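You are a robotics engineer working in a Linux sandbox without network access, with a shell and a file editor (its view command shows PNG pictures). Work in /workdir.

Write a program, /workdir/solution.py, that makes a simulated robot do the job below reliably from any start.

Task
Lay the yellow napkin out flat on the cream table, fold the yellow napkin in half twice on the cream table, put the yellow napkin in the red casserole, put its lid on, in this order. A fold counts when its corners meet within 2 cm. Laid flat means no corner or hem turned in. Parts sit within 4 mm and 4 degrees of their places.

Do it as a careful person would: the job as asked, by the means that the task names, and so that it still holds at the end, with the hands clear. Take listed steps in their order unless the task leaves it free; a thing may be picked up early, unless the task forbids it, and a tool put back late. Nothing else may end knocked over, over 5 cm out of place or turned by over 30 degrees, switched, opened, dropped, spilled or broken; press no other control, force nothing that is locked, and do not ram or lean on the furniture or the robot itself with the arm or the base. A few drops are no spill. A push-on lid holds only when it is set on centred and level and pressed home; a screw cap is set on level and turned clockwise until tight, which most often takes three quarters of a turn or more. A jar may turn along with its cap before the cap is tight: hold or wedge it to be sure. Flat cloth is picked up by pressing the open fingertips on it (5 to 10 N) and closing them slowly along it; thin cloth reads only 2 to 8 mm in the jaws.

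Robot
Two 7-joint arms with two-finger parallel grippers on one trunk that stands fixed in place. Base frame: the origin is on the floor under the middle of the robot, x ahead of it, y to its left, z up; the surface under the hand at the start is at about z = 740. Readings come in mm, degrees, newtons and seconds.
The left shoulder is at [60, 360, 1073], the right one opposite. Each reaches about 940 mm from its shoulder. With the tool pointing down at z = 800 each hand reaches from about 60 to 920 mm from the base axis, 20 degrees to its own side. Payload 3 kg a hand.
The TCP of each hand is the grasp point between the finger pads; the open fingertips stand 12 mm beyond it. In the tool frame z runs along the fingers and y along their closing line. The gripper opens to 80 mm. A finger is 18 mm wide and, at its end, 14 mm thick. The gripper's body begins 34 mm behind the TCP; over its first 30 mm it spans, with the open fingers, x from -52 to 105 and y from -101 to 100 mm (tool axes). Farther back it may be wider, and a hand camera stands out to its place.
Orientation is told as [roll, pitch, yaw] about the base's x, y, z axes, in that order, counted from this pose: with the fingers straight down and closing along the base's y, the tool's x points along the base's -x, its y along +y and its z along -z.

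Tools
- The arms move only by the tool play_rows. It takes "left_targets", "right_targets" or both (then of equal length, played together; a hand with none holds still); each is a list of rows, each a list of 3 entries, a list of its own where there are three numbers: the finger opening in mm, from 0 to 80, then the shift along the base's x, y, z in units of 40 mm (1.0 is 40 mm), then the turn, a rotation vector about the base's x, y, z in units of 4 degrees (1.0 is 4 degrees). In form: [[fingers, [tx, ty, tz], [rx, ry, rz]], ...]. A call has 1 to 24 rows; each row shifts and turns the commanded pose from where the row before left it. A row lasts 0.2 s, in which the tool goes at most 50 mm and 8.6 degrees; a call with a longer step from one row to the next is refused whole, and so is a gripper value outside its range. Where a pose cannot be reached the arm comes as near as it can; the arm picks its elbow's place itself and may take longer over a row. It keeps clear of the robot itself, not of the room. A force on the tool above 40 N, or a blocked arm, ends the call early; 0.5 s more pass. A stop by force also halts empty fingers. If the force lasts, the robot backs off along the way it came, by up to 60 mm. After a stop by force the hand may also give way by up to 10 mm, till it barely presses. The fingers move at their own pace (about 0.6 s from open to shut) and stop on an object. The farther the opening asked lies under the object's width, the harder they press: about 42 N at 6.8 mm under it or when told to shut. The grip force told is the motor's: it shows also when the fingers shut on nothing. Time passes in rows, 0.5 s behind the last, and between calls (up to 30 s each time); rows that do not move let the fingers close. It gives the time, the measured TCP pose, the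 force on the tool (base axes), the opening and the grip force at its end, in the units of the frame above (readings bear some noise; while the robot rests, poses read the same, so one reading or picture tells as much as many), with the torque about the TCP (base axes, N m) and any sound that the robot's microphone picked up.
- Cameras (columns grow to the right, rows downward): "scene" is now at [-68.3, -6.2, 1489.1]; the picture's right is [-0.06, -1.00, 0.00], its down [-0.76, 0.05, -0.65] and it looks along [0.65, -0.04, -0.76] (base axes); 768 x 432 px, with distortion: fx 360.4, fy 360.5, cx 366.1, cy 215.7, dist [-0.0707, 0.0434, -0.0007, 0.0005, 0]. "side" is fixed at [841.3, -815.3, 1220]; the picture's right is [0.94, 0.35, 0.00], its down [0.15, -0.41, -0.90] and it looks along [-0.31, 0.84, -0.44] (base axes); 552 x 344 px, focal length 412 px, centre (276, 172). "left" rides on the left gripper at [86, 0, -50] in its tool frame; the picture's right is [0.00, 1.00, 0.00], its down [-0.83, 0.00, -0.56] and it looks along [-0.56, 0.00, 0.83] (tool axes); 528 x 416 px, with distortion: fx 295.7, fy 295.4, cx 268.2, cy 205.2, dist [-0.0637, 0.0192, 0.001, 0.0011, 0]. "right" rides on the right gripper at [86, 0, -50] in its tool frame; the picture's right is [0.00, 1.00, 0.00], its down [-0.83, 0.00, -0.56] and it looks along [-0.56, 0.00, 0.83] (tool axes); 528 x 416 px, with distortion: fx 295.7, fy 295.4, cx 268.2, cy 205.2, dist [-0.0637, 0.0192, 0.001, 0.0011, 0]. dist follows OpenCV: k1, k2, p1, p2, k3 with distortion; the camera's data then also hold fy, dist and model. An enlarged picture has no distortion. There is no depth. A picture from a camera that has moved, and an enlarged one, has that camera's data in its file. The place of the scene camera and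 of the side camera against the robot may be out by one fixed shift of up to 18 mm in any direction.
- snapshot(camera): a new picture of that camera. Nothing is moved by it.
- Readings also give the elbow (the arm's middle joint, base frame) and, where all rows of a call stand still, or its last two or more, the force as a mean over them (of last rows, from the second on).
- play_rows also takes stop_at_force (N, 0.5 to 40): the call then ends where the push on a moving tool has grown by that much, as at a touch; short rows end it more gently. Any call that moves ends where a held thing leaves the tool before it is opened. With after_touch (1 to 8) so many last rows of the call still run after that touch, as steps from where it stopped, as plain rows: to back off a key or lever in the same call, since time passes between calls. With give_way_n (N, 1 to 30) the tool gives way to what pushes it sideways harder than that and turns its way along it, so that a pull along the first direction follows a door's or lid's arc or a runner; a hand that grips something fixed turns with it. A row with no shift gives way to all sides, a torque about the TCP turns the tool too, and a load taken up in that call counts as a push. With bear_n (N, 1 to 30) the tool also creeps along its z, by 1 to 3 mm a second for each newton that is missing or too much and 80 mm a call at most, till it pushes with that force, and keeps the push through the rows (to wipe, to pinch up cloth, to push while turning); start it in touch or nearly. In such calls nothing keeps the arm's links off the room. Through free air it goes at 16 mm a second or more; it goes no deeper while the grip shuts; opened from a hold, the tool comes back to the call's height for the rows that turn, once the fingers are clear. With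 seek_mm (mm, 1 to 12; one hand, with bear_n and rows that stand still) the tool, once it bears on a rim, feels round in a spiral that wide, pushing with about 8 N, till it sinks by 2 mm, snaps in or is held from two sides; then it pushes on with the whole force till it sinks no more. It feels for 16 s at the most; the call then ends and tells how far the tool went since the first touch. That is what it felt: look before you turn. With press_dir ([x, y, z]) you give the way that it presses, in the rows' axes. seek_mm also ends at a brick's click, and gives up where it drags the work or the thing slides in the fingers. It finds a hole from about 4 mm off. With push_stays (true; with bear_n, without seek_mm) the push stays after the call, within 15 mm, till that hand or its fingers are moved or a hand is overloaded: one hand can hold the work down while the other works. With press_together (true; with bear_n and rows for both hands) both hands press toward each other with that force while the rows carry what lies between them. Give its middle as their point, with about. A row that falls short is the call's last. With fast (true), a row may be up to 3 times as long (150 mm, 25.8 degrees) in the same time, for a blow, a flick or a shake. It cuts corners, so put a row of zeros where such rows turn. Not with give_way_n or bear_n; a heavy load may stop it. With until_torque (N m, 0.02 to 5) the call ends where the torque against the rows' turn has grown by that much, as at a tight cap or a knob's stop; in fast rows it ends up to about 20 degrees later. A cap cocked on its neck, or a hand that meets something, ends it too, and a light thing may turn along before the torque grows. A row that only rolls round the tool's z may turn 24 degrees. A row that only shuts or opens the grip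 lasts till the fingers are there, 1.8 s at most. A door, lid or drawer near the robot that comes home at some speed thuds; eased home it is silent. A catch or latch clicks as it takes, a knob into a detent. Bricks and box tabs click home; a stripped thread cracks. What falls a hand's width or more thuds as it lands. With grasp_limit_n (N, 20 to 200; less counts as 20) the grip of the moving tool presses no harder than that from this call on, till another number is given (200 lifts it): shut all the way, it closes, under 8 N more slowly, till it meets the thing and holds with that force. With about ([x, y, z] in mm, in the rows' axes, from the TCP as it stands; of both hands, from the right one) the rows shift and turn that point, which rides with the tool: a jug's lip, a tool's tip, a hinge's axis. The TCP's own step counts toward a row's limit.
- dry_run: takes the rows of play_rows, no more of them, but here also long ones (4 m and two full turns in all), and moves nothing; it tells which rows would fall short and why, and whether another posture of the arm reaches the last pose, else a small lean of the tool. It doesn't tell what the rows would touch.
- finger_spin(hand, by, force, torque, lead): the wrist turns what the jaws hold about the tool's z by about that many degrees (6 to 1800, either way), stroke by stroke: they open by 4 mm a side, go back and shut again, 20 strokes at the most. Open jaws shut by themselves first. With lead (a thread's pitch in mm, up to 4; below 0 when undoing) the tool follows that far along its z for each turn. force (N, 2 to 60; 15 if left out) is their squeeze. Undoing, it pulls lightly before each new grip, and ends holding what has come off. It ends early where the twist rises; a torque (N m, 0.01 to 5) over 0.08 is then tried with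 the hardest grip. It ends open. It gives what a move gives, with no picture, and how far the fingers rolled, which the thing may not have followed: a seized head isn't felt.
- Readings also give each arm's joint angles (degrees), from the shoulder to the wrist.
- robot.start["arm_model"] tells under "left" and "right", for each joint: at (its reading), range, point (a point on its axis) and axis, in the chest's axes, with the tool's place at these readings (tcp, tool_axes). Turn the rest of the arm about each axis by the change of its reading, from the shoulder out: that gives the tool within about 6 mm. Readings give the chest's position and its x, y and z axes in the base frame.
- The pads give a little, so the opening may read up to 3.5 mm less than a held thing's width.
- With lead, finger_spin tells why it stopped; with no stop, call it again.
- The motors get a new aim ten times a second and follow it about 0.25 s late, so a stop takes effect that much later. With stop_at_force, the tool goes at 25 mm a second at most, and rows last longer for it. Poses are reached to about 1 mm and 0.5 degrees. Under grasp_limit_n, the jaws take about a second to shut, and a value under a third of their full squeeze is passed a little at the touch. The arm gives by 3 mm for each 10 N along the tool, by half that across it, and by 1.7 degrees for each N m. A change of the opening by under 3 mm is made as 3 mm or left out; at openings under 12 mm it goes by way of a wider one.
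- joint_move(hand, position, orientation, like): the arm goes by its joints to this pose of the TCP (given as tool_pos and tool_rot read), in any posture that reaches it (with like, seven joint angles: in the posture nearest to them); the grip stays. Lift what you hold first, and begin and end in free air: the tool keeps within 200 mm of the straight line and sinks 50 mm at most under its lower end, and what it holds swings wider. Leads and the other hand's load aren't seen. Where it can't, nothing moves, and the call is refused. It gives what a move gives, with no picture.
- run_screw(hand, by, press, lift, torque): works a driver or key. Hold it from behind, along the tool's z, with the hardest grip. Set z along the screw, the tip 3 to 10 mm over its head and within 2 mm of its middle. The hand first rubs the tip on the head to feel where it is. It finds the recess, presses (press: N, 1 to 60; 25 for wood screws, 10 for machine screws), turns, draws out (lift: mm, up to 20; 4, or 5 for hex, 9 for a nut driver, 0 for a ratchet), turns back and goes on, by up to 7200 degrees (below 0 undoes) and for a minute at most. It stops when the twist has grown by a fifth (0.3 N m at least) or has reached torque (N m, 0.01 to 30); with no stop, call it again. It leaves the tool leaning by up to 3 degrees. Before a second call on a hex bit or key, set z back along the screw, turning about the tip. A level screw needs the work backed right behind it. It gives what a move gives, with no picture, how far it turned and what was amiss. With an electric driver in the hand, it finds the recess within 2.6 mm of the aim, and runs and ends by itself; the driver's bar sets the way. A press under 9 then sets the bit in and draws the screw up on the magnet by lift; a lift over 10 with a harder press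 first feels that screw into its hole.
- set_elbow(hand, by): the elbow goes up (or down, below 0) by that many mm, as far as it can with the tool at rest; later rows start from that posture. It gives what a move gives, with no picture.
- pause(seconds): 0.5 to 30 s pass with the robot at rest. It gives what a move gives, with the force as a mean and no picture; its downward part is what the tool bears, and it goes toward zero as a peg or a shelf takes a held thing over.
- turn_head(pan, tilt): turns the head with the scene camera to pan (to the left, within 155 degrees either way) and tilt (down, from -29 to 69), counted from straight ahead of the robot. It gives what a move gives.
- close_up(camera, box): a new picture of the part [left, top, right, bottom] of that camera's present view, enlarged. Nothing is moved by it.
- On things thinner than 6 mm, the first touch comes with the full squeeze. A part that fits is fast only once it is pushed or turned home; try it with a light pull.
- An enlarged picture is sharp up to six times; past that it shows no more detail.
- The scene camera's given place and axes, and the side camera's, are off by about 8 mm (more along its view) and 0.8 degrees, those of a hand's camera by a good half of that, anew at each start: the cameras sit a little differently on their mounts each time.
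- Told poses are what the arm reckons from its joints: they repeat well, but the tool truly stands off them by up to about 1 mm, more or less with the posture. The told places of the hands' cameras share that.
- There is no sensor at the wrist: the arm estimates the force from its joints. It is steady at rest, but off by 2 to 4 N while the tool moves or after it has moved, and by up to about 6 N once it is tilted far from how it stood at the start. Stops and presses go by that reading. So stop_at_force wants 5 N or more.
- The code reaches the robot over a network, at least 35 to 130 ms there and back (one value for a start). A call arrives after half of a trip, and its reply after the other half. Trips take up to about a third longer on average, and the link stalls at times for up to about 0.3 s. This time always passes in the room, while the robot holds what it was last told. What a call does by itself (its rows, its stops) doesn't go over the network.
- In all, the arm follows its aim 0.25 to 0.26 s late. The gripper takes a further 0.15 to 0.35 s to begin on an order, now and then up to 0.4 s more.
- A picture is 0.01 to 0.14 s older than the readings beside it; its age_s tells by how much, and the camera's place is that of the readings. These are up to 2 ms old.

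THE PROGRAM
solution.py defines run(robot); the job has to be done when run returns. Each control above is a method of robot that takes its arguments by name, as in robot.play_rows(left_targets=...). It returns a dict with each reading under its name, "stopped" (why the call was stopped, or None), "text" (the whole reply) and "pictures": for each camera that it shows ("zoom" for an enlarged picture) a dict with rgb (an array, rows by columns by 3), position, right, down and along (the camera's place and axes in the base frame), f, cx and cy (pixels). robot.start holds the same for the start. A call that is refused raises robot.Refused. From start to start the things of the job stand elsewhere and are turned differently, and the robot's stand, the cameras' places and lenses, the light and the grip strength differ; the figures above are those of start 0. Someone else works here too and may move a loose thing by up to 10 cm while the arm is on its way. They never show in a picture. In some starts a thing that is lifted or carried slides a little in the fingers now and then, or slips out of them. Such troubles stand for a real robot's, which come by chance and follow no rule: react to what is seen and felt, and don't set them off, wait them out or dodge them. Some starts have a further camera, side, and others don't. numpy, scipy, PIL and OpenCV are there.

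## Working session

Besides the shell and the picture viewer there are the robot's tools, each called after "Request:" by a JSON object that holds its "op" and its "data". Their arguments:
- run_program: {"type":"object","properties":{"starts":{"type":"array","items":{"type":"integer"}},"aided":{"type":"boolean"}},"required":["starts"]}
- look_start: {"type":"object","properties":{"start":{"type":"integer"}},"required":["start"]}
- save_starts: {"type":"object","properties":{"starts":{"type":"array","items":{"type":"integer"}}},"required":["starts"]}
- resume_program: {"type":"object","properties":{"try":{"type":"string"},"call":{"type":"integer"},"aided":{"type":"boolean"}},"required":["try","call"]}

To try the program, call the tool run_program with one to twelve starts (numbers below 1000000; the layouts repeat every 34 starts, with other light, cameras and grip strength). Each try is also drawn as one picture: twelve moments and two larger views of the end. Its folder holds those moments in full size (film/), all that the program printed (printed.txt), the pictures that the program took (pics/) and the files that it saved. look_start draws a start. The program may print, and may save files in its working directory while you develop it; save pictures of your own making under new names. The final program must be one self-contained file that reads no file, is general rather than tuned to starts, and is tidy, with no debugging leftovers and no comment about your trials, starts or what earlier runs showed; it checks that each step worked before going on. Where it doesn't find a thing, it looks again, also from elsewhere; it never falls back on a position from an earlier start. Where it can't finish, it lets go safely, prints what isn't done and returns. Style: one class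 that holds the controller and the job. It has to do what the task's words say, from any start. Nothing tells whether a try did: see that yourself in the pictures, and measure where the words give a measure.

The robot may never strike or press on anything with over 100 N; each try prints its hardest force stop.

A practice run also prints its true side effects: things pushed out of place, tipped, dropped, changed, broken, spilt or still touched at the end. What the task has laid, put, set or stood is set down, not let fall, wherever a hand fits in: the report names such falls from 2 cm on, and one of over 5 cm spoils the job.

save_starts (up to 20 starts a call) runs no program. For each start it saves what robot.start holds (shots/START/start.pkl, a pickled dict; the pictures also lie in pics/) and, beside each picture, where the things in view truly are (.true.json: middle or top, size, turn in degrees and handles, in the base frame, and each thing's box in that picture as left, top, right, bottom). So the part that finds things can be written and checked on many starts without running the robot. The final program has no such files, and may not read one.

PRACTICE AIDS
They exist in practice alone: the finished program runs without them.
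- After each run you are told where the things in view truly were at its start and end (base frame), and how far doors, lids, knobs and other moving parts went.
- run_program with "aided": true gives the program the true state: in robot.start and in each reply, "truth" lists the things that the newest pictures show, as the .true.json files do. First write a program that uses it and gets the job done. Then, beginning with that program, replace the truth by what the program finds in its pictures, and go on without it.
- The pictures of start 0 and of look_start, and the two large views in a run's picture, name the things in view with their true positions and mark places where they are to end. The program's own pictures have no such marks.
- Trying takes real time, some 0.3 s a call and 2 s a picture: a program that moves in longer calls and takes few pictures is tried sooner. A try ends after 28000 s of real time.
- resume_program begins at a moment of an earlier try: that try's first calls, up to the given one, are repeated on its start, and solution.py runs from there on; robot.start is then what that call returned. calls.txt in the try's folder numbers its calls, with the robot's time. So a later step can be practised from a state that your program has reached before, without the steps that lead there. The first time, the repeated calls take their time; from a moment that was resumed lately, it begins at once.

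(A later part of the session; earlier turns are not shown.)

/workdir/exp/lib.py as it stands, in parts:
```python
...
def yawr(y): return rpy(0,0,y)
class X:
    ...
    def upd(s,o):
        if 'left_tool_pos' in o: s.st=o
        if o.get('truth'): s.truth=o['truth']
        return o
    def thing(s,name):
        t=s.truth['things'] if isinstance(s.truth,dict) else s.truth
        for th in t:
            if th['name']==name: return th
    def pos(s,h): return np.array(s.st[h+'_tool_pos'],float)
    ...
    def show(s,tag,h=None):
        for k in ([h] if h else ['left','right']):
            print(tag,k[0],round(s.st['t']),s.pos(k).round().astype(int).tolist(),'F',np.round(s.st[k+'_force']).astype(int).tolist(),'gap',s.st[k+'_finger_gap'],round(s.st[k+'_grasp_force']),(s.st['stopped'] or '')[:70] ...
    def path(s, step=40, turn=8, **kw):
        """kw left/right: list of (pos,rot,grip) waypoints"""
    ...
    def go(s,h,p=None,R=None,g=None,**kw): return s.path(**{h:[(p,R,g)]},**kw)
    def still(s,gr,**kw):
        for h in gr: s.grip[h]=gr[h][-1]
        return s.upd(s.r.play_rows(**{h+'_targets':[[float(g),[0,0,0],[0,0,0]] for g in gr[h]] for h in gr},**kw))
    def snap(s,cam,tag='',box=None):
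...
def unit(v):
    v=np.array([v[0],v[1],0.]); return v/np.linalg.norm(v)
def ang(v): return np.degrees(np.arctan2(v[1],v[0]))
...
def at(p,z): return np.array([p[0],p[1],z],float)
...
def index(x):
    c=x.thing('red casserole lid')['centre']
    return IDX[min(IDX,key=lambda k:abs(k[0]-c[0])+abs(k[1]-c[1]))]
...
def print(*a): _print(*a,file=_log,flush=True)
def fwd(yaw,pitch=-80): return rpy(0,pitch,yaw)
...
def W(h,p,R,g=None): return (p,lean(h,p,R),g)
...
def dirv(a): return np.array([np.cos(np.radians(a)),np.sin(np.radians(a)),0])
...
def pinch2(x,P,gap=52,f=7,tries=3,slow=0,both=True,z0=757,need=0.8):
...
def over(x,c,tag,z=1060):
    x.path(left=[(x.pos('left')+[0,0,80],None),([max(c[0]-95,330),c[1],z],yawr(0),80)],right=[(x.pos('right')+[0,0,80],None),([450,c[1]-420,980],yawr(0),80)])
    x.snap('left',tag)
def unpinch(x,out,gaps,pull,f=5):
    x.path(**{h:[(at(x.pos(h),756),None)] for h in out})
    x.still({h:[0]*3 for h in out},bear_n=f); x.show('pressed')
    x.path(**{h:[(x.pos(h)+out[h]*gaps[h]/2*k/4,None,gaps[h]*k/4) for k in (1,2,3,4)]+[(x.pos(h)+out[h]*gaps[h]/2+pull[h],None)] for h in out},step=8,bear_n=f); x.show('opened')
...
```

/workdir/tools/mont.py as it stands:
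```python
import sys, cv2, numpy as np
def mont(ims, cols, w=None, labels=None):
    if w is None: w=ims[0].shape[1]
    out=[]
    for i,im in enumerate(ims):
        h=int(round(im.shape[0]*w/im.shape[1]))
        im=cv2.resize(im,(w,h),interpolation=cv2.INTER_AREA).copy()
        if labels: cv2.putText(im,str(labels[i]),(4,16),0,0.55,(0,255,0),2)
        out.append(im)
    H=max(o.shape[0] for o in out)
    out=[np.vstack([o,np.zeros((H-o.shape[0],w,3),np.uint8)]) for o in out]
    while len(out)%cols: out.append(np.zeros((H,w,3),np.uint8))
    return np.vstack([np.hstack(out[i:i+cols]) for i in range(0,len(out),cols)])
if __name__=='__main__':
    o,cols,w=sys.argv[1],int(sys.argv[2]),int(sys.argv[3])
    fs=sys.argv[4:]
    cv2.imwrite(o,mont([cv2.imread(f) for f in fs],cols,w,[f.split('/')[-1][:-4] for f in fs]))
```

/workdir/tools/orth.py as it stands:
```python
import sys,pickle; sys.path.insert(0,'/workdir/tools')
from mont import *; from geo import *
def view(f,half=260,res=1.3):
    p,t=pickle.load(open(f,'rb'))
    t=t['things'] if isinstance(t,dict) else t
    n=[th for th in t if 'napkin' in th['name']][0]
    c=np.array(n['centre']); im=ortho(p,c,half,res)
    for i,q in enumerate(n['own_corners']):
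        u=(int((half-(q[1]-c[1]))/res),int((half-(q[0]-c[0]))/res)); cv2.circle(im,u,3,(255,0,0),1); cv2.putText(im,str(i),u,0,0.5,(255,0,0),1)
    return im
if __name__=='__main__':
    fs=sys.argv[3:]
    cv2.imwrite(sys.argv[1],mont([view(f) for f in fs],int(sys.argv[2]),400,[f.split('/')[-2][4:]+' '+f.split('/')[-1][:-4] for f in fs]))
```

```bash
cd /workdir && R=014; for k in 0 2 4 6 9 17; do echo == $k; grep -A100 "tri left" runs/${R}_start$k/log.txt | grep -v "scene\|^pressed" | cut -c1-170; done; python3 tools/orth.py view/m0.png 6 $(for t in flat fold1 fold2; do for k in 0 2 4 6 9 17; do ls runs/${R}_start$k/*_${t}_left.pkl; done; done 2>/dev/null)
```

```text
== 0
  snap 2 tri left [[389, 395, 741], [346, 202, 746], [527, 389, 741], [302, 577, 741]] top 772.0 open 0.71
closed l 43 [479, 389, 754] F [-2, -1, 12] gap 0.0 1 
closed l 55 [478, 388, 754] F [-2, -3, 6] gap 2.2 16 
hang l 60 [350, 454, 1030] F [-1, -13, 2] gap 2.5 17 
hang r 60 [348, 221, 1032] F [2, 11, 0] gap 2.0 42 
opened l 67 [587, 481, 754] F [-2, -3, 3] gap 52.6 1 
opened r 67 [581, 202, 754] F [-1, 1, 4] gap 26.6 1 
  snap 4 flat left [[322, 235, 741], [607, 186, 741], [619, 479, 741], [441, 486, 741]] top 770.0 open 0.86
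closed r 80 [471, 236, 754] F [0, 0, 8] gap 2.0 42 
closed l 80 [525, 458, 754] F [2, 1, 5] gap 2.1 42 
  snap 5 fold1 left [[336, 157, 741], [365, 162, 742], [595, 346, 741], [580, 317, 744]] top 762.0 open 0.5
gaps [array([-29.,  -5.,  -1.]), array([-15., -29.,   3.])]
NOTE left hand out of reach, approached as far as the arm can: row 13 (row 13: the arm would meet the robot's body; short by 5.0 mm and 1.0 degrees)
NOTE left hand out of reach, approached as far as the arm can: row 1 (row 1: the arm would meet the robot's body; short by 20.0 mm and 2.0 degrees)
close l 103 [350, 380, 934] F [0, 0, 2] gap 76.0 0 
close r 103 [484, 157, 898] F [0, -1, 0] gap 75.5 0 
NOTE left hand out of reach, approached as far as the arm can: row 1 (row 1: the arm would meet the robot's body; short by 30.0 mm and 4.0 degrees)
NOTE left hand out of reach, approached as far as the arm can: row 1 (row 1: the arm would meet the robot's body; short by 36.0 mm and 2.0 degrees)
closed r 110 [466, 216, 800] F [0, -1, 0] gap 0.0 32 
closed l 110 [350, 374, 918] F [0, 1, 1] gap 0.0 33 
STOP stopped in row 3 (left hand): the arm was blocked; the commanded pose is now the measured one
NOTE left hand out of reach, approached as far as the arm can: row 1 (row 1: the arm would meet the robot's body; short by 32.0 mm and 4.0 degrees)
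NOTE left hand out of reach, approached as far as the arm can: row 1 (row 1: the arm would meet the robot's body; short by 36.0 mm and 5.0 degrees)
closed r 117 [459, 247, 756] F [0, -1, 2] gap 41.7 0 stopped in row 6 (left hand): the arm was blocked; the commanded pose 
closed l 117 [350, 351, 880] F [2, 0, 0] gap 43.8 0 stopped in row 6 (left hand): the arm was blocked; the commanded pose 
STOP stopped in row 1 (left hand): the arm was blocked (arm near the robot's body); the commanded pose is now the measured one
STOP stopped in row 1 (left hand): the arm was blocked (arm near the robot's body); the commanded pose is now the measured one
hang l 118 [350, 352, 881] F [0, -1, 1] gap 0.0 32 stopped in row 1 (left hand): the arm was blocked (arm near the robot'
hang r 118 [459, 248, 756] F [0, 0, 0] gap 21.7 0 stopped in row 1 (left hand): the arm was blocked (arm near the robot'
STOP stopped in row 4 (left hand): the arm was blocked (arm near the robot's body); the commanded pose is now the measured one
  snap 8 fold2 left [[364, 154, 741], [401, 174, 743], [563, 272, 741], [541, 264, 742]] top 783.0 open 0.42
spread 231
wall 216.95262217521667
== 2
  snap 2 tri left [[360, 411, 741], [347, 205, 741], [528, 384, 741], [308, 578, 741]] top 770.0 open 0.75
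closed l 40 [486, 399, 754] F [0, 1, 8] gap 2.0 39 
hang l 45 [349, 447, 1030] F [1, 1, 1] gap 2.0 39 
hang r 45 [350, 220, 1031] F [0, -1, 2] gap 2.0 30 
opened l 52 [594, 452, 754] F [-2, -1, 5] gap 52.5 1 
opened r 52 [580, 204, 754] F [-2, -1, 4] gap 35.8 0 
  snap 4 flat left [[357, 202, 741], [610, 190, 741], [575, 470, 741], [354, 487, 741]] top 765.0 open 0.83
closed r 66 [482, 222, 754] F [-1, -1, 7] gap 2.0 39 
closed l 66 [466, 454, 754] F [0, 0, 7] gap 2.0 39 
  snap 5 fold1 left [[374, 154, 741], [307, 171, 742], [580, 268, 741], [577, 370, 741]] top 768.0 open 0.53
gaps [array([ 67., -17.,  -1.]), array([ -3., 102.,   0.])]
NOTE left hand out of reach, approached as far as the arm can: row 13 (row 13: the arm would meet the robot's body; short by 13.0 mm and 3.0 degrees)
NOTE left hand out of reach, approached as far as the arm can: row 1 (row 1: the arm would meet the robot's body; short by 21.0 mm and 2.0 degrees)
close l 87 [345, 382, 939] F [1, 0, 0] gap 76.0 0 
close r 87 [471, 158, 898] F [0, -1, 1] gap 75.5 0 
NOTE left hand out of reach, approached as far as the arm can: row 1 (row 1: the arm would meet the robot's body; short by 30.0 mm and 5.0 degrees)
NOTE left hand out of reach, approached as far as the arm can: row 1 (row 1: the arm would meet the robot's body; short by 37.0 mm and 3.0 degrees)
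closed r 94 [455, 216, 820] F [0, 0, 1] gap 0.0 30 stopped in row 12 (left hand): the arm was blocked; the commanded pose
closed l 94 [340, 363, 916] F [0, 0, -1] gap 0.0 30 stopped in row 12 (left hand): the arm was blocked; the commanded pose
NOTE left hand out of reach, approached as far as the arm can: row 1 (row 1: the arm would meet the robot's body; short by 14.0 mm and 2.0 degrees)
NOTE left hand out of reach, approached as far as the arm can: row 1 (row 1: the arm would meet the robot's body; short by 36.0 mm and 5.0 degrees)
NOTE left hand out of reach, approached as far as the arm can: row 1 (row 1: the arm would meet the robot's body; short by 32.0 mm and 4.0 degrees)
closed r 99 [449, 240, 787] F [0, 0, 2] gap 73.6 0 stopped in row 1 (left hand): the arm was blocked; the commanded pose 
closed l 99 [336, 350, 907] F [2, -1, 0] gap 73.6 0 stopped in row 1 (left hand): the arm was blocked; the commanded pose 
NOTE left hand out of reach, approached as far as the arm can: row 1 (row 1: the arm would meet the robot's body; short by 13.0 mm and 3.0 degrees)
NOTE left hand out of reach, approached as far as the arm can: row 1 (row 1: the arm would meet the robot's body; short by 34.0 mm and 7.0 degrees)
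NOTE left hand out of reach, approached as far as the arm can: row 1 (row 1: the arm would meet the robot's body; short by 38.0 mm and 7.0 degrees)
closed r 106 [444, 256, 756] F [0, 0, 2] gap 65.9 0 stopped in row 2 (left hand): the arm was blocked; the commanded pose 
closed l 106 [332, 335, 895] F [1, 0, -2] gap 68.0 0 stopped in row 2 (left hand): the arm was blocked; the commanded pose 
NOTE left hand out of reach, approached as far as the arm can: row 1 (row 1: the arm would meet the robot's body; short by 14.0 mm and 4.0 degrees)
STOP stopped in row 1 (left hand): the arm was blocked (arm near the robot's body); the commanded pose is now the measured one
FAIL pinch
wall 178.6220681667328
== 4
  snap 2 tri left [[403, 409, 741], [345, 205, 741], [528, 385, 741], [301, 572, 741]] top 770.0 open 0.68
closed l 40 [480, 386, 754] F [2, 0, 7] gap 0.0 18 
closed l 50 [480, 386, 754] F [1, -1, 8] gap 10.8 22 
hang l 55 [350, 454, 1030] F [2, -9, -1] gap 10.8 22 
hang r 55 [349, 223, 1033] F [-1, 10, 4] gap 2.2 17 
opened l 62 [587, 481, 754] F [0, 1, 7] gap 52.0 1 
opened r 62 [581, 200, 754] F [-2, 1, 6] gap 36.2 0 
  snap 4 flat left [[353, 211, 741], [613, 190, 741], [628, 467, 741], [344, 499, 741]] top 758.0 open 0.93
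closed r 77 [485, 226, 754] F [0, -1, 7] gap 4.3 3 
closed l 77 [486, 458, 754] F [2, 0, 1] gap 2.0 23 
  snap 5 fold1 left [[367, 148, 741], [331, 168, 742], [591, 288, 749], [607, 308, 744]] top 758.0 open 0.54
gaps [array([ 36., -20.,  -1.]), array([16., 20., -5.])]
NOTE left hand out of reach, approached as far as the arm can: row 14 (row 14: the arm would meet the robot's body; short by 13.0 mm and 4.0 degrees)
close l 100 [407, 349, 800] F [2, 1, 0] gap 76.0 0 
close r 100 [460, 251, 800] F [1, -1, 1] gap 76.0 0 
closed r 110 [461, 254, 756] F [1, 0, 9] gap 3.1 23 
closed l 110 [408, 347, 755] F [2, 1, 9] gap 2.7 24 
hang l 114 [355, 336, 930] F [3, -1, 0] gap 2.5 23 
hang r 114 [356, 224, 930] F [2, 1, 0] gap 3.1 23 
  snap 8 fold2 left [[385, 169, 741], [383, 187, 743], [425, 191, 741], [382, 214, 740]] top 765.0 open 0.29
spread 49
wall 245.0556674003601
== 6
  snap 2 tri left [[399, 408, 741], [348, 204, 741], [528, 387, 742], [304, 574, 741]] top 770.0 open 0.69
closed l 43 [486, 402, 754] F [-2, -2, 6] gap 2.1 23 
hang l 48 [350, 448, 1030] F [-1, -1, 0] gap 2.1 23 
hang r 48 [349, 219, 1030] F [-2, -1, 0] gap 2.2 17 
opened l 56 [594, 452, 754] F [-2, 0, 3] gap 52.2 0 
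opened r 56 [580, 204, 753] F [0, -1, 2] gap 36.3 0 
  snap 4 flat left [[369, 207, 741], [593, 185, 741], [626, 477, 741], [364, 492, 741]] top 759.0 open 0.89
closed r 71 [483, 222, 753] F [-1, -2, 8] gap 5.0 3 
closed l 71 [495, 460, 754] F [0, -2, 7] gap 2.1 23 
  snap 5 fold1 left [[350, 143, 741], [328, 174, 741], [589, 312, 742], [608, 280, 743]] top 760.0 open 0.55
gaps [array([ 22., -31.,   0.]), array([ 19., -32.,   1.])]
close l 94 [399, 361, 800] F [-3, -1, 0] gap 75.5 0 
close r 94 [450, 262, 801] F [0, -2, 1] gap 76.0 0 
closed r 104 [450, 266, 756] F [0, -1, 2] gap 2.9 22 stopped in row 11 (left hand): the force on the tool passed its limit 
closed l 104 [399, 358, 754] F [-4, -2, 1] gap 2.2 0 stopped in row 11 (left hand): the force on the tool passed its limit 
closed l 111 [398, 359, 754] F [-1, -2, 2] gap 55.9 0 stopped in row 4 (left hand): the force on the tool passed its limit a
closed l 118 [398, 358, 754] F [-2, 0, 0] gap 55.7 0 stopped in row 5 (left hand): the force on the tool passed its limit a
FAIL pinch
wall 230.73222613334656
== 9
  snap 2 tri left [[402, 407, 741], [347, 206, 741], [528, 386, 741], [303, 573, 741]] top 770.0 open 0.69
closed l 40 [480, 386, 753] F [-1, 1, 5] gap 0.0 28 
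STOP stopped in row 2 (left hand): the held thing left the tool; the commanded pose is now the measured one
closed l 49 [481, 386, 753] F [-5, -3, 8] gap 3.6 11 
hang l 54 [352, 453, 1030] F [-2, -15, -2] gap 2.5 36 
hang r 54 [348, 224, 1032] F [1, 19, 0] gap 2.1 27 
opened l 62 [586, 482, 753] F [-2, -3, 3] gap 51.9 1 
opened r 62 [580, 199, 754] F [-1, 4, 4] gap 36.3 2 
  snap 4 flat left [[328, 237, 741], [596, 214, 741], [620, 499, 741], [342, 522, 741]] top 758.0 open 0.95
closed r 76 [464, 251, 753] F [1, 1, 7] gap 2.1 10 
closed l 76 [479, 486, 753] F [-2, 0, 7] gap 2.3 4 
  snap 5 fold1 left [[316, 176, 741], [346, 186, 741], [597, 298, 741], [568, 321, 741]] top 769.0 open 0.54
gaps [array([-30., -10.,   0.]), array([-29.,  23.,   0.])]
close l 101 [392, 371, 801] F [0, 1, -1] gap 76.0 0 
close r 101 [443, 272, 800] F [2, 1, 1] gap 75.6 0 
closed r 109 [441, 274, 755] F [1, 0, 3] gap 56.7 0 stopped in row 3 (left hand): the force on the tool passed its limit a
closed l 109 [393, 371, 755] F [1, 2, -1] gap 64.0 0 stopped in row 3 (left hand): the force on the tool passed its limit a
closed r 115 [443, 274, 755] F [2, 1, 2] gap 67.2 0 stopped in row 2 (left hand): the force on the tool passed its limit a
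closed l 115 [393, 370, 755] F [0, 0, -1] gap 68.5 0 stopped in row 2 (left hand): the force on the tool passed its limit a
closed r 122 [444, 274, 755] F [1, 0, 1] gap 73.9 0 stopped in row 1 (left hand): the force on the tool passed its limit a
closed l 122 [392, 371, 755] F [0, 1, -1] gap 75.2 1 stopped in row 1 (left hand): the force on the tool passed its limit a
FAIL pinch
wall 236.22248005867004
== 17
  snap 2 tri left [[378, 404, 741], [348, 204, 741], [529, 386, 741], [308, 577, 741]] top 772.0 open 0.73
closed l 44 [486, 401, 753] F [-7, -1, 17] gap 2.2 9 
hang l 48 [349, 448, 1031] F [-2, -1, 1] gap 2.2 9 
hang r 48 [350, 219, 1031] F [-2, 0, 0] gap 2.2 23 
opened l 56 [594, 452, 754] F [-3, -1, 5] gap 51.5 0 
opened r 56 [580, 204, 754] F [-3, 2, 4] gap 36.1 0 
  snap 4 flat left [[362, 213, 741], [613, 194, 741], [643, 467, 741], [366, 489, 741]] top 760.0 open 0.88
closed r 72 [490, 230, 754] F [-2, -2, 8] gap 4.2 3 
closed l 72 [504, 453, 754] F [-2, -1, 6] gap 4.0 4 
  snap 5 fold1 left [[355, 141, 741], [332, 166, 742], [588, 296, 746], [575, 312, 741]] top 760.0 open 0.52
gaps [array([ 23., -25.,  -1.]), array([-13.,  16.,  -5.])]
NOTE left hand out of reach, approached as far as the arm can: row 14 (row 14: the arm would meet the robot's body; short by 6.0 mm and 2.0 degrees)
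NOTE left hand out of reach, approached as far as the arm can: row 1 (row 1: the arm would meet the robot's body; short by 19.0 mm and 1.0 degrees)
close l 95 [352, 382, 924] F [-3, 0, 1] gap 75.7 0 
close r 95 [480, 162, 895] F [-1, -1, 0] gap 75.7 0 
closed r 102 [450, 251, 757] F [-1, 0, 0] gap 48.4 0 stopped in row 3 (left hand): the force on the tool passed its limit a
closed l 102 [392, 343, 754] F [-2, -1, 1] gap 58.3 0 stopped in row 3 (left hand): the force on the tool passed its limit a
closed l 108 [391, 341, 754] F [-3, 2, 0] gap 73.9 0 stopped in row 2 (left hand): the force on the tool passed its limit a
hang l 112 [356, 336, 929] F [-3, 0, 1] gap 1.8 27 
hang r 112 [356, 223, 930] F [-1, 1, -2] gap 2.0 27 
  snap 8 fold2 left [[383, 191, 747], [361, 231, 742], [404, 207, 741], [394, 214, 742]] top 775.0 open 0.27
spread 49
wall 230.79092597961426
```

View /workdir/view/m0.png

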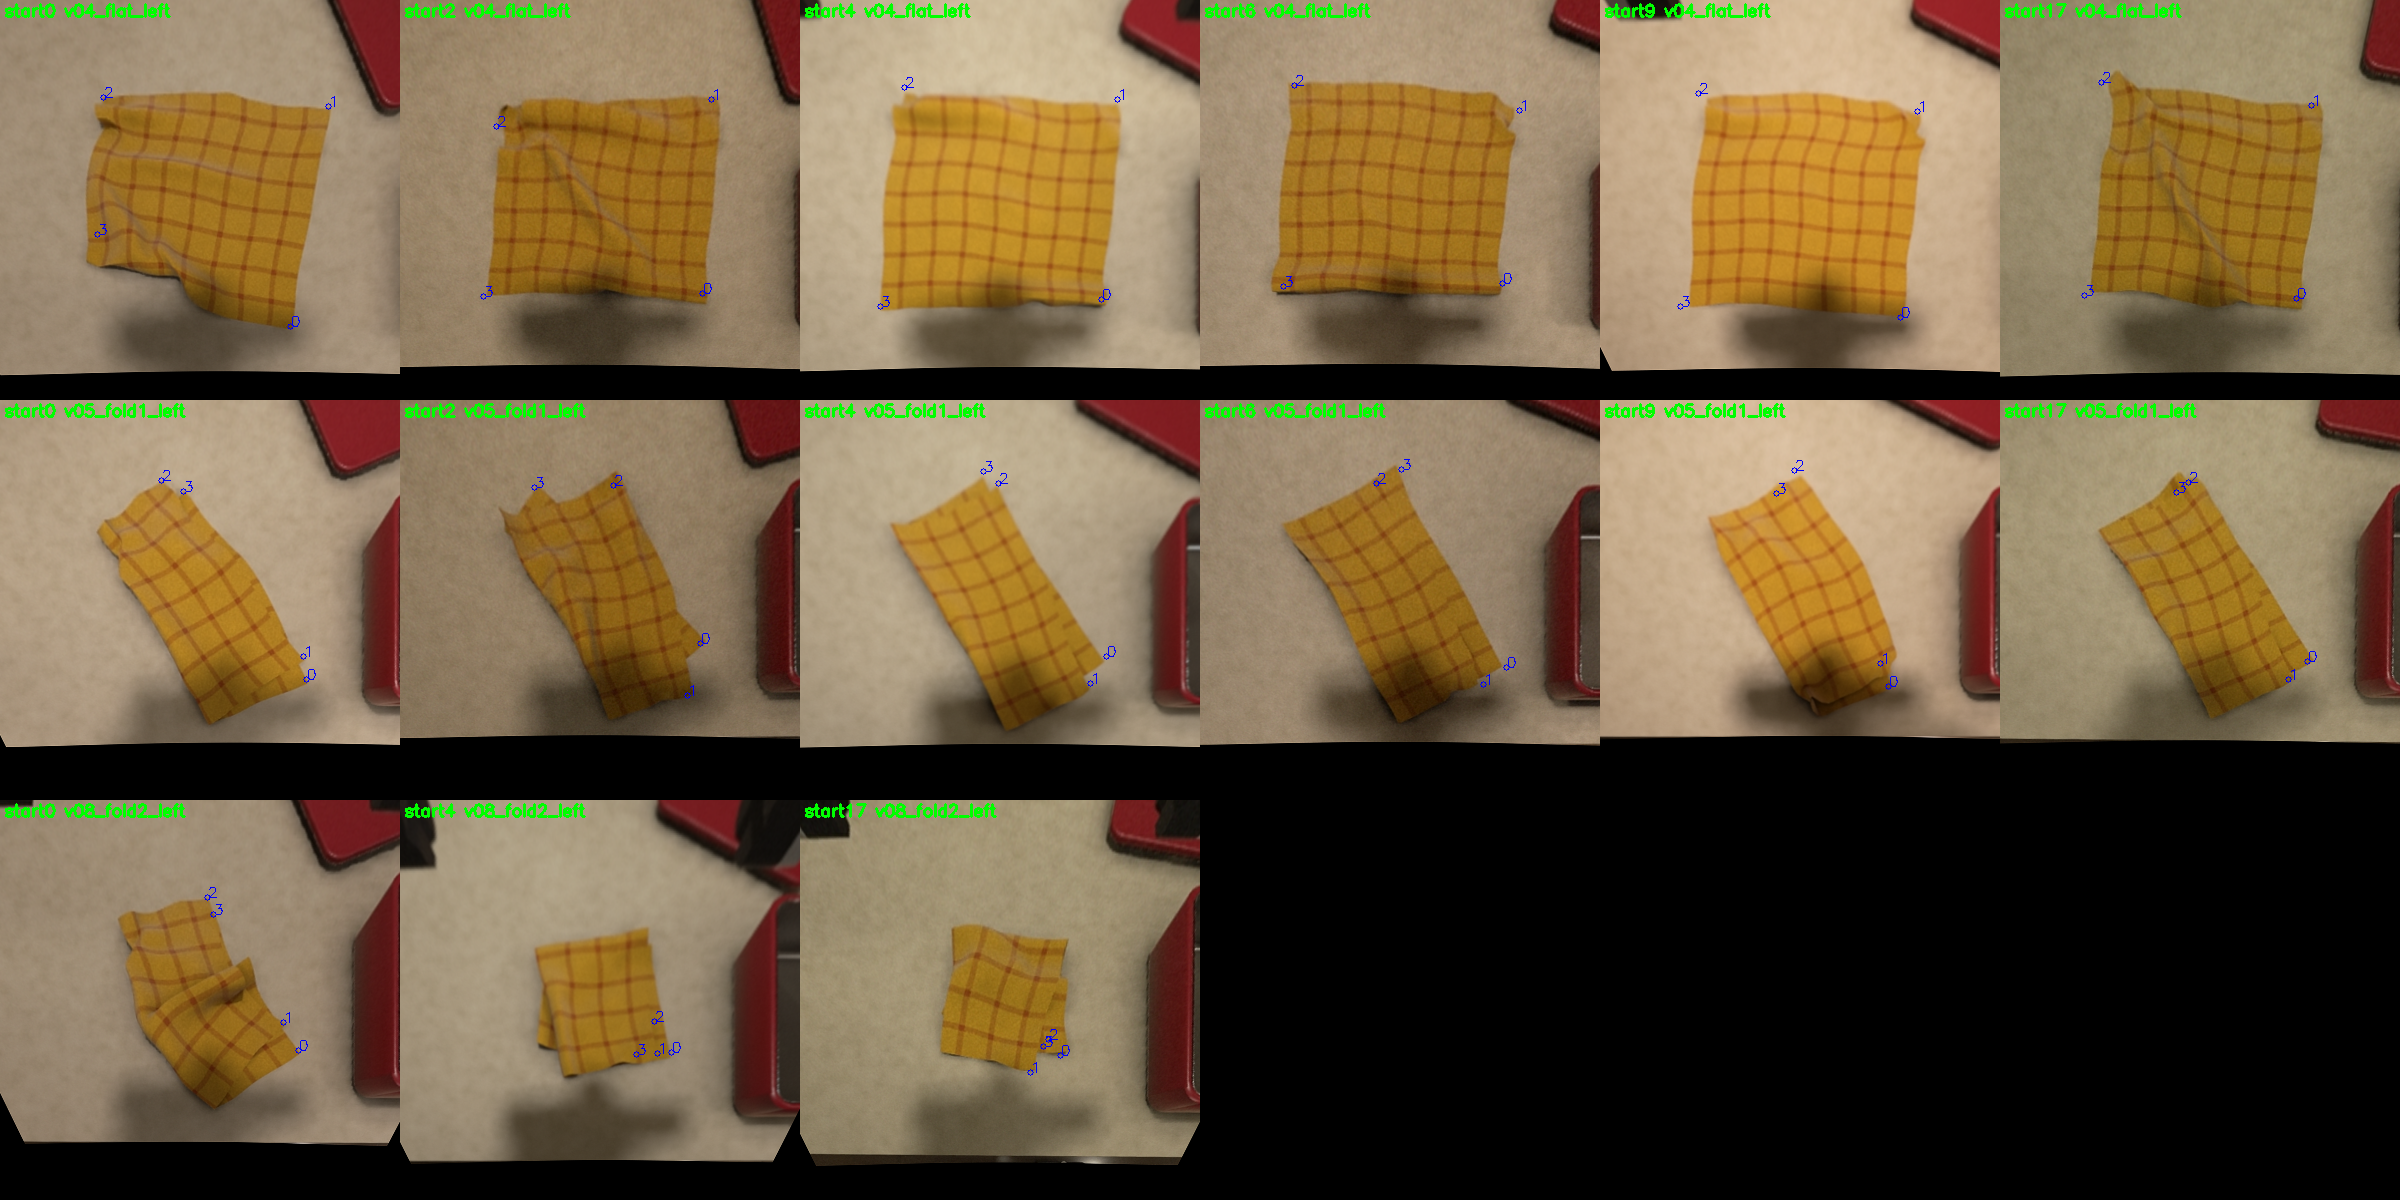

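```bash
cd /workdir && python3 tools/mont.py view/m0.png 4 420 runs/014_start{0,4,9,2,6,17}/v03_hang2_scene.png runs/014_start4/v06*.png runs/014_start4/v07*.png; grep -h "hang2" runs/014_start{0,4,9,2,6,17}/log.txt
```

```text
  snap 3 hang2 scene [[323, 203, 786], [366, 221, 1014], [361, 467, 1014], [339, 486, 776]] top 1036.0 open 0.18
  snap 3 hang2 scene [[322, 199, 783], [362, 226, 1006], [358, 460, 999], [327, 474, 774]] top 1036.0 open 0.16
  snap 3 hang2 scene [[325, 232, 787], [362, 228, 1006], [350, 458, 1002], [291, 498, 815]] top 1041.0 open 0.21
  snap 3 hang2 scene [[319, 191, 791], [364, 223, 1006], [347, 473, 999], [369, 468, 794]] top 1035.0 open 0.2
  snap 3 hang2 scene [[343, 194, 780], [368, 220, 1009], [362, 472, 1003], [364, 475, 775]] top 1036.0 open 0.15
  snap 3 hang2 scene [[337, 193, 790], [366, 222, 1005], [360, 476, 1005], [355, 468, 794]] top 1034.0 open 0.19
```

View /workdir/view/m0.png

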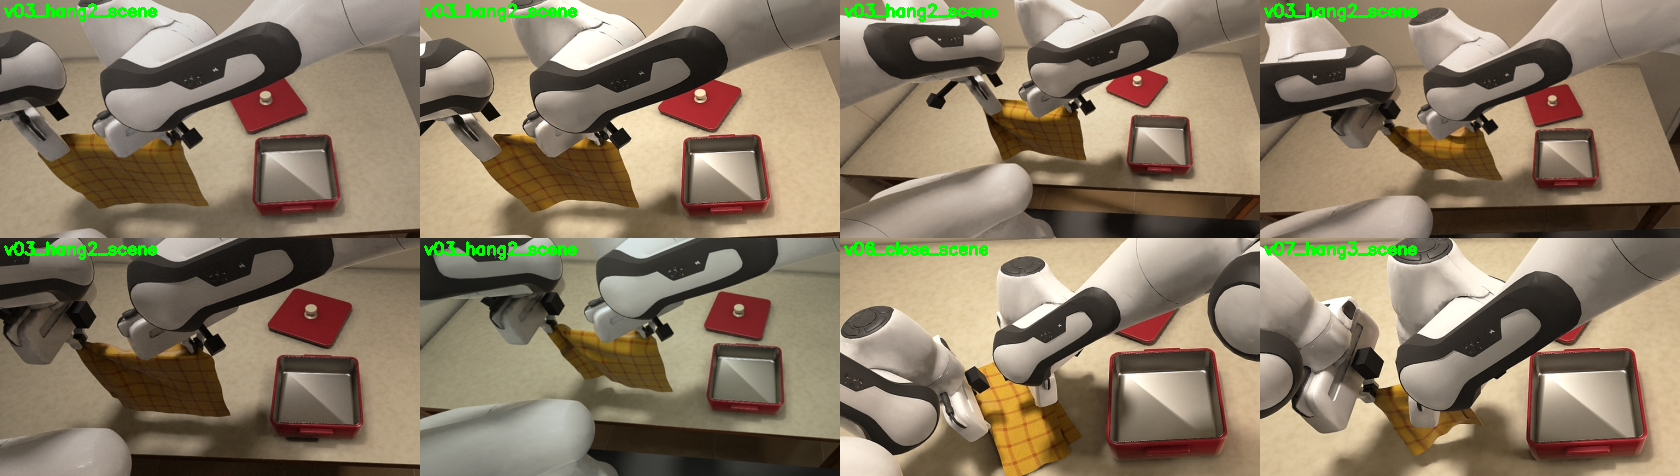

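```bash
cd /workdir && cat >> exp/lib.py <<'EOF'
def grab_tip(x,h):
    s=1 if h=='left' else -1; o='right' if h=='left' else 'left'
    x.upd(x.r.pause(seconds=1.0)); x.snap(h,'hang')
    oc=x.oc(); tip=oc[np.argmin(oc[:,2])]; L=np.linalg.norm(tip-x.pos(o)); print('L',round(L))
    R=fwd(-90*s); a=R.apply([0,0,-1]); g=tip+[0,0,22]+a*4
    x.path(**{h:[(g-a*80,R,80),(g,R,80)]},step=30)
    x.still({h:[0,0]}); x.show('grab',h)
    return L,g
def taut(x,d=40,f=6,back=2):
    w=x.pos('left')-x.pos('right'); w/=np.linalg.norm(w)
    x.go('left',x.pos('left')+w*d,step=5,stop_at_force=f)
    x.go('left',x.pos('left')-w*back); x.show('taut','left')
    return np.linalg.norm(x.pos('left')-x.pos('right'))
def triangle(x,C):
    oc=x.oc(); d=unit(oc[3]-oc[1]); e=np.array([-d[1],d[0],0]); h='right'
    p=oc[1]+d*38+e*4
    pinch2(x,{h:(p,yawr(ang(d)-90))},gap=44,f=6)
    x.path(right=[(at(p,800),None),([520,-250,1150],None),([520,-60,1310],yawr(0))],
       left=[(None,None),([540,300,1050],yawr(-90)),([540,160,980],fwd(-90))],step=40)
    L,g=grab_tip(x,'left')
    x.path(left=[([520,g[1]+130,1080],fwd(-90,-45)),([520,120,1240],yawr(-90))],right=[([520,-110,1290],None),([520,-170,1240],yawr(0))],step=35)
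    x.still({'right':[80,80]})
    x.path(right=[([520,-260,1240],yawr(45)),([540,-300,1050],yawr(90)),([540,-160,980],fwd(90))],left=[(None,None),([520,100,1310],None),([520,60,1310],None)])
    L,g=grab_tip(x,'right')
    D=L-22-4; y0=C[1]+235; x0=C[0]-70
    P=[(x0+240,1060),(x0+240,985),(x0+190,940),(x0+50,790),(x0,764)]
    x.path(right=[([500,g[1]-150,1030],fwd(90,-45)),([480,-D/2+40,1100],yawr(90))]+[W('right',[a,y0,b],yawr(90)) for a,b in P],
           left=[([500,90,1220],None),([480,D/2+40,1100],yawr(-90))]+[([a,y0+D,b],None) for a,b in P],step=35)
    x.still({'left':[36]*2})
    x.path(left=[(x.pos('left')+[0,0,100],None),([x0+10,y0+D/2+60,1000],yawr(0),80)])
    x.snap('left','tri')
def spread(x,C,var):
    oc=x.oc(); i=0 if oc[0][0]>oc[2][0] else 2
    e=unit(oc[i]-oc[1]); n=np.array([e[1],-e[0],0]); ins=[40,27][var]
    p=oc[i]-e*20-n*ins
    pinch2(x,{'left':(p,yawr(ang(e)-180))},f=6)
    y0=C[1]+235; x1=C[0]+160; D=225; Rl=yawr(-90); Rr=yawr(90); k=ins-16
    x.path(left=[(at(p,850),None),([420,y0+D,1080-k],Rl)],right=[(x.pos('right')+[0,0,90],None),W('right',[420,y0,1080],Rr)],step=30)
    taut(x); D=x.pos('left')[1]-x.pos('right')[1]; x.snap('scene','hang2',box=[100,60,420,330])
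    P=[(x1-300,1060,0,k),(x1-250,1025,0,k),(x1-215,995,0,k),(x1-40,795,k,0),(x1,766,k,0)]
    x.path(left=[([max(a-da,260),y0+D,b-db],Rl) for a,b,da,db in P[:1]],right=[W('right',[a,y0,b],Rr) for a,b,da,db in P[:1]],step=20)
    x.path(left=[([a-da,y0+D,b-db],Rl) for a,b,da,db in P[1:]],right=[W('right',[a,y0,b],Rr) for a,b,da,db in P[1:]],step=30)
    x.show('down')
    x.go('right',at(x.pos('right'),760)); 
    if var==0: unpinch(x,{'left':dirv(0)},{'left':52},{'left':np.array([4,0,0])})
    else:
        x.go('left',at(x.pos('left'),760)); x.path(left=[(x.pos('left')+[10,0,0],None,20),(x.pos('left')+[30,0,0],None,60),(x.pos('left')+[70,0,0],None,60)],step=10)
    x.path(right=[(x.pos('right')+[10,0,0],None,20),(x.pos('right')+[25,0,0],None,50),(x.pos('right')+[55,0,0],None,50)],step=10)
    over(x,[x1-110,y0+D/2],'flat')
EOF
cat > exp/e12.py <<'EOF'
def run(robot):
    x=X(robot); t0=time.time()
    k=index(x); C=np.array(x.thing('red casserole')['centre']); v=[0,2,4,6,9,17].index(k)
    try:
        triangle(x,C); spread(x,C,v%2)
    except Fail as e: print('FAIL',e)
    print('wall',time.time()-t0)
EOF
cat exp/lib.py exp/e12.py > solution.py
cat > tools/rep.sh <<'EOF'
#!/bin/bash
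# rep.sh RUN FROMPATTERN COLS tags...
R=$1; PAT=$2; COLS=$3; shift 3
for d in $(ls -d runs/${R}_start* | sort -V); do echo == ${d#*_}; grep -A200 "$PAT" $d/log.txt | grep -v "scene\|^pressed\|^wall" | uniq | cut -c1-150; done
python3 tools/orth.py view/m0.png $COLS $(for t in "$@"; do for d in $(ls -d runs/${R}_start* | sort -V); do ls $d/*_${t}_left.pkl; done; done 2>/dev/null)
EOF
chmod +x tools/rep.sh; sed -i 's/int(sys.argv\[2\]),400,/int(sys.argv[2]),min(400,1800\/\/int(sys.argv[2])),/' tools/orth.py
```

```text
(no output)
```

Request:
{"op": "run_program", "data": {"starts": [0,2,4,6,9,17], "aided": true}}

```text
start 0: the program ran to its end; ended at 80 s after 40 calls; force stops 0; side effects: none; picture: runs/015_start0/film.png
truly, at the start (base frame, mm): yellow napkin middle [601.0, -295.0, 746.0], its own corners [[530.0, -298.0, 741.0], [427.0, -397.0, 742.0], [607.0, -229.0, 748.0], [794.0, -228.0, 749.0]], 53% lying open; cream table top [647.0, 345.0, 740.0], turned -90.0 degrees; hot box top [415.0, -20.0, 748.0], turned -90.0 degrees; red casserole lid middle [736.0, 67.0, 763.0], turned 24.0 degrees; red casserole middle [415.0, -20.0, 775.0], turned -90.0 degrees
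truly, at the end (base frame, mm): yellow napkin middle [480.0, 337.0, 746.0], its own corners [[389.0, 197.0, 741.0], [612.0, 212.0, 741.0], [611.0, 466.0, 741.0], [346.0, 469.0, 741.0]], 77% lying open; cream table top [647.0, 345.0, 740.0], turned -90.0 degrees; hot box top [415.0, -20.0, 748.0], turned -90.0 degrees; red casserole lid middle [736.0, 67.0, 763.0], turned 24.0 degrees; red casserole middle [415.0, -20.0, 775.0], turned -90.0 degrees

start 2: the program ran to its end; ended at 79 s after 39 calls; force stops 0; side effects: none; picture: runs/015_start2/film.png
truly, at the start (base frame, mm): yellow napkin middle [682.0, -289.0, 746.0], its own corners [[610.0, -296.0, 741.0], [518.0, -404.0, 743.0], [688.0, -223.0, 748.0], [869.0, -205.0, 749.0]], 54% lying open; cream table top [647.0, 345.0, 740.0], turned -90.0 degrees; hot box top [415.0, -20.0, 748.0], turned -90.0 degrees; red casserole lid middle [730.0, 27.0, 763.0], turned 17.0 degrees; red casserole middle [415.0, -20.0, 775.0], turned -90.0 degrees
truly, at the end (base frame, mm): yellow napkin middle [502.0, 341.0, 743.0], its own corners [[373.0, 191.0, 741.0], [581.0, 196.0, 741.0], [624.0, 467.0, 741.0], [361.0, 479.0, 741.0]], 82% lying open; cream table top [647.0, 345.0, 740.0], turned -90.0 degrees; hot box top [415.0, -20.0, 748.0], turned -90.0 degrees; red casserole lid middle [730.0, 27.0, 763.0], turned 17.0 degrees; red casserole middle [415.0, -20.0, 775.0], turned -90.0 degrees

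start 4: the program ran to its end; ended at 102 s after 45 calls; force stops 0; side effects: none; picture: runs/015_start4/film.png
truly, at the start (base frame, mm): yellow napkin middle [685.0, -290.0, 745.0], its own corners [[603.0, -281.0, 741.0], [506.0, -381.0, 743.0], [699.0, -228.0, 743.0], [880.0, -236.0, 755.0]], 53% lying open; cream table top [647.0, 345.0, 740.0], turned -90.0 degrees; hot box top [415.0, -20.0, 748.0], turned -90.0 degrees; red casserole lid middle [742.0, 46.0, 763.0], turned -30.0 degrees; red casserole middle [415.0, -20.0, 775.0], turned -90.0 degrees
truly, at the end (base frame, mm): yellow napkin middle [489.0, 325.0, 743.0], its own corners [[623.0, 476.0, 741.0], [637.0, 211.0, 741.0], [374.0, 159.0, 741.0], [331.0, 453.0, 741.0]], 89% lying open; cream table top [647.0, 345.0, 740.0], turned -90.0 degrees; hot box top [415.0, -20.0, 748.0], turned -90.0 degrees; red casserole lid middle [742.0, 46.0, 763.0], turned -30.0 degrees; red casserole middle [415.0, -20.0, 775.0], turned -90.0 degrees

start 6: the program ran to its end; ended at 83 s after 39 calls; force stops 0; side effects: none; picture: runs/015_start6/film.png
truly, at the start (base frame, mm): yellow napkin middle [674.0, -274.0, 746.0], its own corners [[599.0, -276.0, 741.0], [495.0, -367.0, 745.0], [691.0, -209.0, 753.0], [870.0, -220.0, 750.0]], 51% lying open; cream table top [647.0, 345.0, 740.0], turned -90.0 degrees; hot box top [415.0, -20.0, 748.0], turned -90.0 degrees; red casserole lid middle [753.0, 4.0, 763.0], turned -112.0 degrees; red casserole middle [415.0, -20.0, 775.0], turned -90.0 degrees
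truly, at the end (base frame, mm): yellow napkin middle [480.0, 335.0, 746.0], its own corners [[390.0, 191.0, 741.0], [611.0, 210.0, 742.0], [624.0, 465.0, 741.0], [345.0, 466.0, 741.0]], 80% lying open; cream table top [647.0, 345.0, 740.0], turned -90.0 degrees; hot box top [415.0, -20.0, 748.0], turned -90.0 degrees; red casserole lid middle [753.0, 4.0, 763.0], turned -112.0 degrees; red casserole middle [415.0, -20.0, 775.0], turned -90.0 degrees

start 9: the program ran to its end; ended at 91 s after 45 calls; force stops 0; side effects: none; picture: runs/015_start9/film.png
truly, at the start (base frame, mm): yellow napkin middle [649.0, -285.0, 746.0], its own corners [[574.0, -272.0, 741.0], [458.0, -346.0, 743.0], [669.0, -223.0, 750.0], [851.0, -261.0, 750.0]], 53% lying open; cream table top [647.0, 345.0, 740.0], turned -90.0 degrees; hot box top [415.0, -20.0, 748.0], turned -90.0 degrees; red casserole lid middle [769.0, 87.0, 763.0], turned 63.0 degrees; red casserole middle [415.0, -20.0, 775.0], turned -90.0 degrees
truly, at the end (base frame, mm): yellow napkin middle [486.0, 333.0, 745.0], its own corners [[427.0, 198.0, 741.0], [563.0, 207.0, 742.0], [616.0, 484.0, 741.0], [336.0, 450.0, 741.0]], 82% lying open; cream table top [647.0, 345.0, 740.0], turned -90.0 degrees; hot box top [415.0, -20.0, 748.0], turned -90.0 degrees; red casserole lid middle [769.0, 87.0, 763.0], turned 63.0 degrees; red casserole middle [415.0, -20.0, 775.0], turned -90.0 degrees

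start 17: the program ran to its end; ended at 88 s after 39 calls; force stops 0; side effects: none; picture: runs/015_start17/film.png
truly, at the start (base frame, mm): yellow napkin middle [605.0, -285.0, 746.0], its own corners [[531.0, -287.0, 741.0], [427.0, -379.0, 742.0], [619.0, -223.0, 742.0], [798.0, -218.0, 749.0]], 54% lying open; cream table top [647.0, 345.0, 740.0], turned -90.0 degrees; hot box top [415.0, -20.0, 748.0], turned -90.0 degrees; red casserole lid middle [733.0, 17.0, 763.0], turned -101.0 degrees; red casserole middle [415.0, -20.0, 775.0], turned -90.0 degrees
truly, at the end (base frame, mm): yellow napkin middle [517.0, 374.0, 749.0], its own corners [[576.0, 466.0, 742.0], [592.0, 186.0, 749.0], [566.0, 465.0, 741.0], [338.0, 448.0, 741.0]], 45% lying open; cream table top [647.0, 345.0, 740.0], turned -90.0 degrees; hot box top [415.0, -20.0, 748.0], turned -90.0 degrees; red casserole lid middle [733.0, 17.0, 763.0], turned -101.0 degrees; red casserole middle [415.0, -20.0, 775.0], turned -90.0 degrees
```

```bash
cd /workdir && tools/rep.sh 015 "^L " 6 tri flat
```

```text
== start0
L 376
grab l 19 [514, -52, 956] F [2, -1, 0] gap 1.8 42 
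  snap 2 hang right [[527, 93, 1092], [518, 5, 956], [509, 56, 1059], [520, 81, 1312]] top 1333.0 open 0.18
L 358
grab r 36 [518, 9, 978] F [2, -4, -1] gap 1.8 8 
  snap 3 tri left [[499, 387, 741], [329, 201, 784], [532, 368, 741], [320, 569, 741]] top 791.0 open 0.52
closed l 58 [491, 387, 754] F [0, -1, 6] gap 2.0 42 
STOP stopped in row 7 (left hand): the force on the tool changed by as much as was asked; the commanded pose now lies on the row's line, as far along 
taut l 64 [420, 461, 1055] F [0, -2, 2] gap 2.0 42 
down l 70 [551, 460, 766] F [-1, -3, 1] gap 2.0 42 
down r 70 [575, 216, 767] F [0, 1, 0] gap 1.8 8 
opened l 75 [581, 460, 754] F [0, 0, 0] gap 51.9 0 
opened r 75 [575, 216, 760] F [1, -2, -1] gap 1.8 8 
NOTE right hand out of reach, approached as far as the arm can: row 5 (row 5: the arm is stretched; short by 4.0 mm and 0.0 degrees)
  snap 5 flat left [[389, 197, 741], [612, 212, 741], [611, 466, 741], [346, 469, 741]] top 778.0 open 0.77
== start2
L 377
grab l 20 [513, -46, 954] F [2, -2, -1] gap 1.8 39 
  snap 2 hang right [[487, 103, 1102], [541, -7, 979], [545, 109, 1088], [520, 80, 1314]] top 1335.0 open 0.18
L 338
grab r 35 [541, -2, 1001] F [-1, -1, -1] gap 1.8 39 
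  snap 3 tri left [[492, 372, 741], [345, 193, 764], [549, 374, 741], [313, 522, 745]] top 789.0 open 0.53
closed l 57 [516, 381, 754] F [0, 0, 5] gap 2.0 39 
STOP stopped in row 8 (left hand): the force on the tool changed by as much as was asked; the commanded pose now lies on the row's line, as far along 
taut l 64 [420, 471, 1068] F [1, -2, -1] gap 2.1 39 
down l 70 [563, 468, 766] F [0, -2, 1] gap 2.1 38 
down r 70 [574, 215, 767] F [0, 1, 3] gap 1.8 39 
NOTE right hand out of reach, approached as far as the arm can: row 5 (row 5: the arm is stretched; short by 3.0 mm and 0.0 degrees)
  snap 5 flat left [[373, 191, 741], [581, 196, 741], [624, 467, 741], [361, 479, 741]] top 767.0 open 0.82
== start4
L 371
grab l 37 [481, -92, 964] F [3, 2, 2] gap 1.6 24 
  snap 2 hang right [[478, 31, 1057], [512, 8, 948], [527, 62, 1071], [511, 61, 1336]] top 1336.0 open 0.16
L 365
grab r 52 [511, 12, 968] F [4, -4, -1] gap 1.8 23 
  snap 3 tri left [[538, 399, 741], [334, 196, 750], [491, 363, 742], [299, 560, 752]] top 795.0 open 0.5
closed l 78 [496, 413, 754] F [2, 0, 5] gap 4.9 3 
taut l 86 [420, 478, 1053] F [1, -2, 0] gap 2.2 23 
down l 92 [552, 477, 767] F [2, -3, 0] gap 2.2 23 
down r 92 [574, 216, 769] F [-2, 0, 5] gap 1.8 23 
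opened l 97 [581, 477, 754] F [0, 1, 0] gap 52.4 0 
opened r 97 [574, 215, 758] F [1, 0, 3] gap 1.8 23 
NOTE right hand out of reach, approached as far as the arm can: row 5 (row 5: the arm is stretched; short by 5.0 mm and 0.0 degrees)
  snap 5 flat left [[623, 476, 741], [637, 211, 741], [374, 159, 741], [331, 453, 741]] top 769.0 open 0.89
== start6
L 375
grab l 20 [514, -43, 957] F [-5, -1, 2] gap 1.8 23 
  snap 2 hang right [[538, 102, 1101], [500, 7, 955], [515, 60, 1058], [520, 80, 1310]] top 1333.0 open 0.18
L 359
grab r 36 [500, 10, 976] F [2, -1, -2] gap 1.7 23 
  snap 3 tri left [[502, 395, 741], [329, 203, 784], [534, 365, 741], [324, 569, 741]] top 796.0 open 0.52
closed l 60 [501, 374, 755] F [-2, -1, 4] gap 2.2 18 
STOP stopped in row 6 (left hand): the force on the tool changed by as much as was asked; the commanded pose now lies on the row's line, as far along 
taut l 66 [419, 461, 1067] F [-2, -2, 0] gap 2.2 18 
down l 73 [564, 459, 766] F [-1, -2, 0] gap 2.2 18 
down r 73 [575, 215, 766] F [-1, 1, 0] gap 1.7 23 
NOTE right hand out of reach, approached as far as the arm can: row 5 (row 5: the arm is stretched; short by 4.0 mm and 0.0 degrees)
  snap 5 flat left [[390, 191, 741], [611, 210, 742], [624, 465, 741], [345, 466, 741]] top 769.0 open 0.8
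== start9
L 379
grab l 28 [503, -49, 954] F [0, 2, -1] gap 1.9 36 
  snap 2 hang right [[492, 115, 1113], [525, -3, 980], [544, 100, 1078], [520, 82, 1310]] top 1334.0 open 0.17
L 335
grab r 45 [525, 1, 1001] F [3, -4, 0] gap 1.9 36 
  snap 3 tri left [[478, 379, 741], [348, 192, 765], [550, 374, 741], [318, 536, 745]] top 791.0 open 0.55
closed l 68 [509, 390, 753] F [1, 0, 6] gap 2.1 36 
STOP stopped in row 8 (left hand): the force on the tool changed by as much as was asked; the commanded pose now lies on the row's line, as far along 
taut l 75 [420, 467, 1053] F [-1, -2, -1] gap 2.1 36 
down l 81 [551, 465, 767] F [-1, -2, -3] gap 2.1 36 
down r 81 [574, 216, 767] F [1, 3, 1] gap 1.9 36 
opened l 86 [581, 466, 753] F [-4, -2, 6] gap 51.7 0 
opened r 86 [575, 216, 762] F [1, 3, 6] gap 1.9 35 
NOTE right hand out of reach, approached as far as the arm can: row 5 (row 5: the arm is stretched; short by 6.0 mm and 0.0 degrees)
  snap 5 flat left [[427, 198, 741], [563, 207, 742], [616, 484, 741], [336, 450, 741]] top 772.0 open 0.82
== start17
L 378
grab l 26 [515, -54, 954] F [-5, -1, 1] gap 1.8 12 
  snap 2 hang right [[528, 102, 1089], [520, 2, 954], [517, 57, 1059], [520, 81, 1318]] top 1333.0 open 0.18
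L 361
grab r 42 [520, 6, 975] F [0, 3, -1] gap 1.8 27 
  snap 3 tri left [[504, 382, 741], [328, 199, 783], [520, 376, 741], [316, 566, 741]] top 793.0 open 0.46
closed l 67 [487, 383, 754] F [-4, 1, 6] gap 5.3 4 
STOP stopped in row 7 (left hand): the force on the tool changed by as much as was asked; the commanded pose now lies on the row's line, as far along 
taut l 74 [420, 461, 1069] F [-1, -1, 0] gap 5.1 4 
down l 80 [563, 460, 766] F [0, -1, 0] gap 5.3 4 
down r 80 [574, 216, 766] F [-1, 0, -3] gap 1.8 27 
NOTE right hand out of reach, approached as far as the arm can: row 5 (row 5: the arm is stretched; short by 3.0 mm and 0.0 degrees)
  snap 5 flat left [[576, 466, 742], [592, 186, 749], [566, 465, 741], [338, 448, 741]] top 773.0 open 0.45
```

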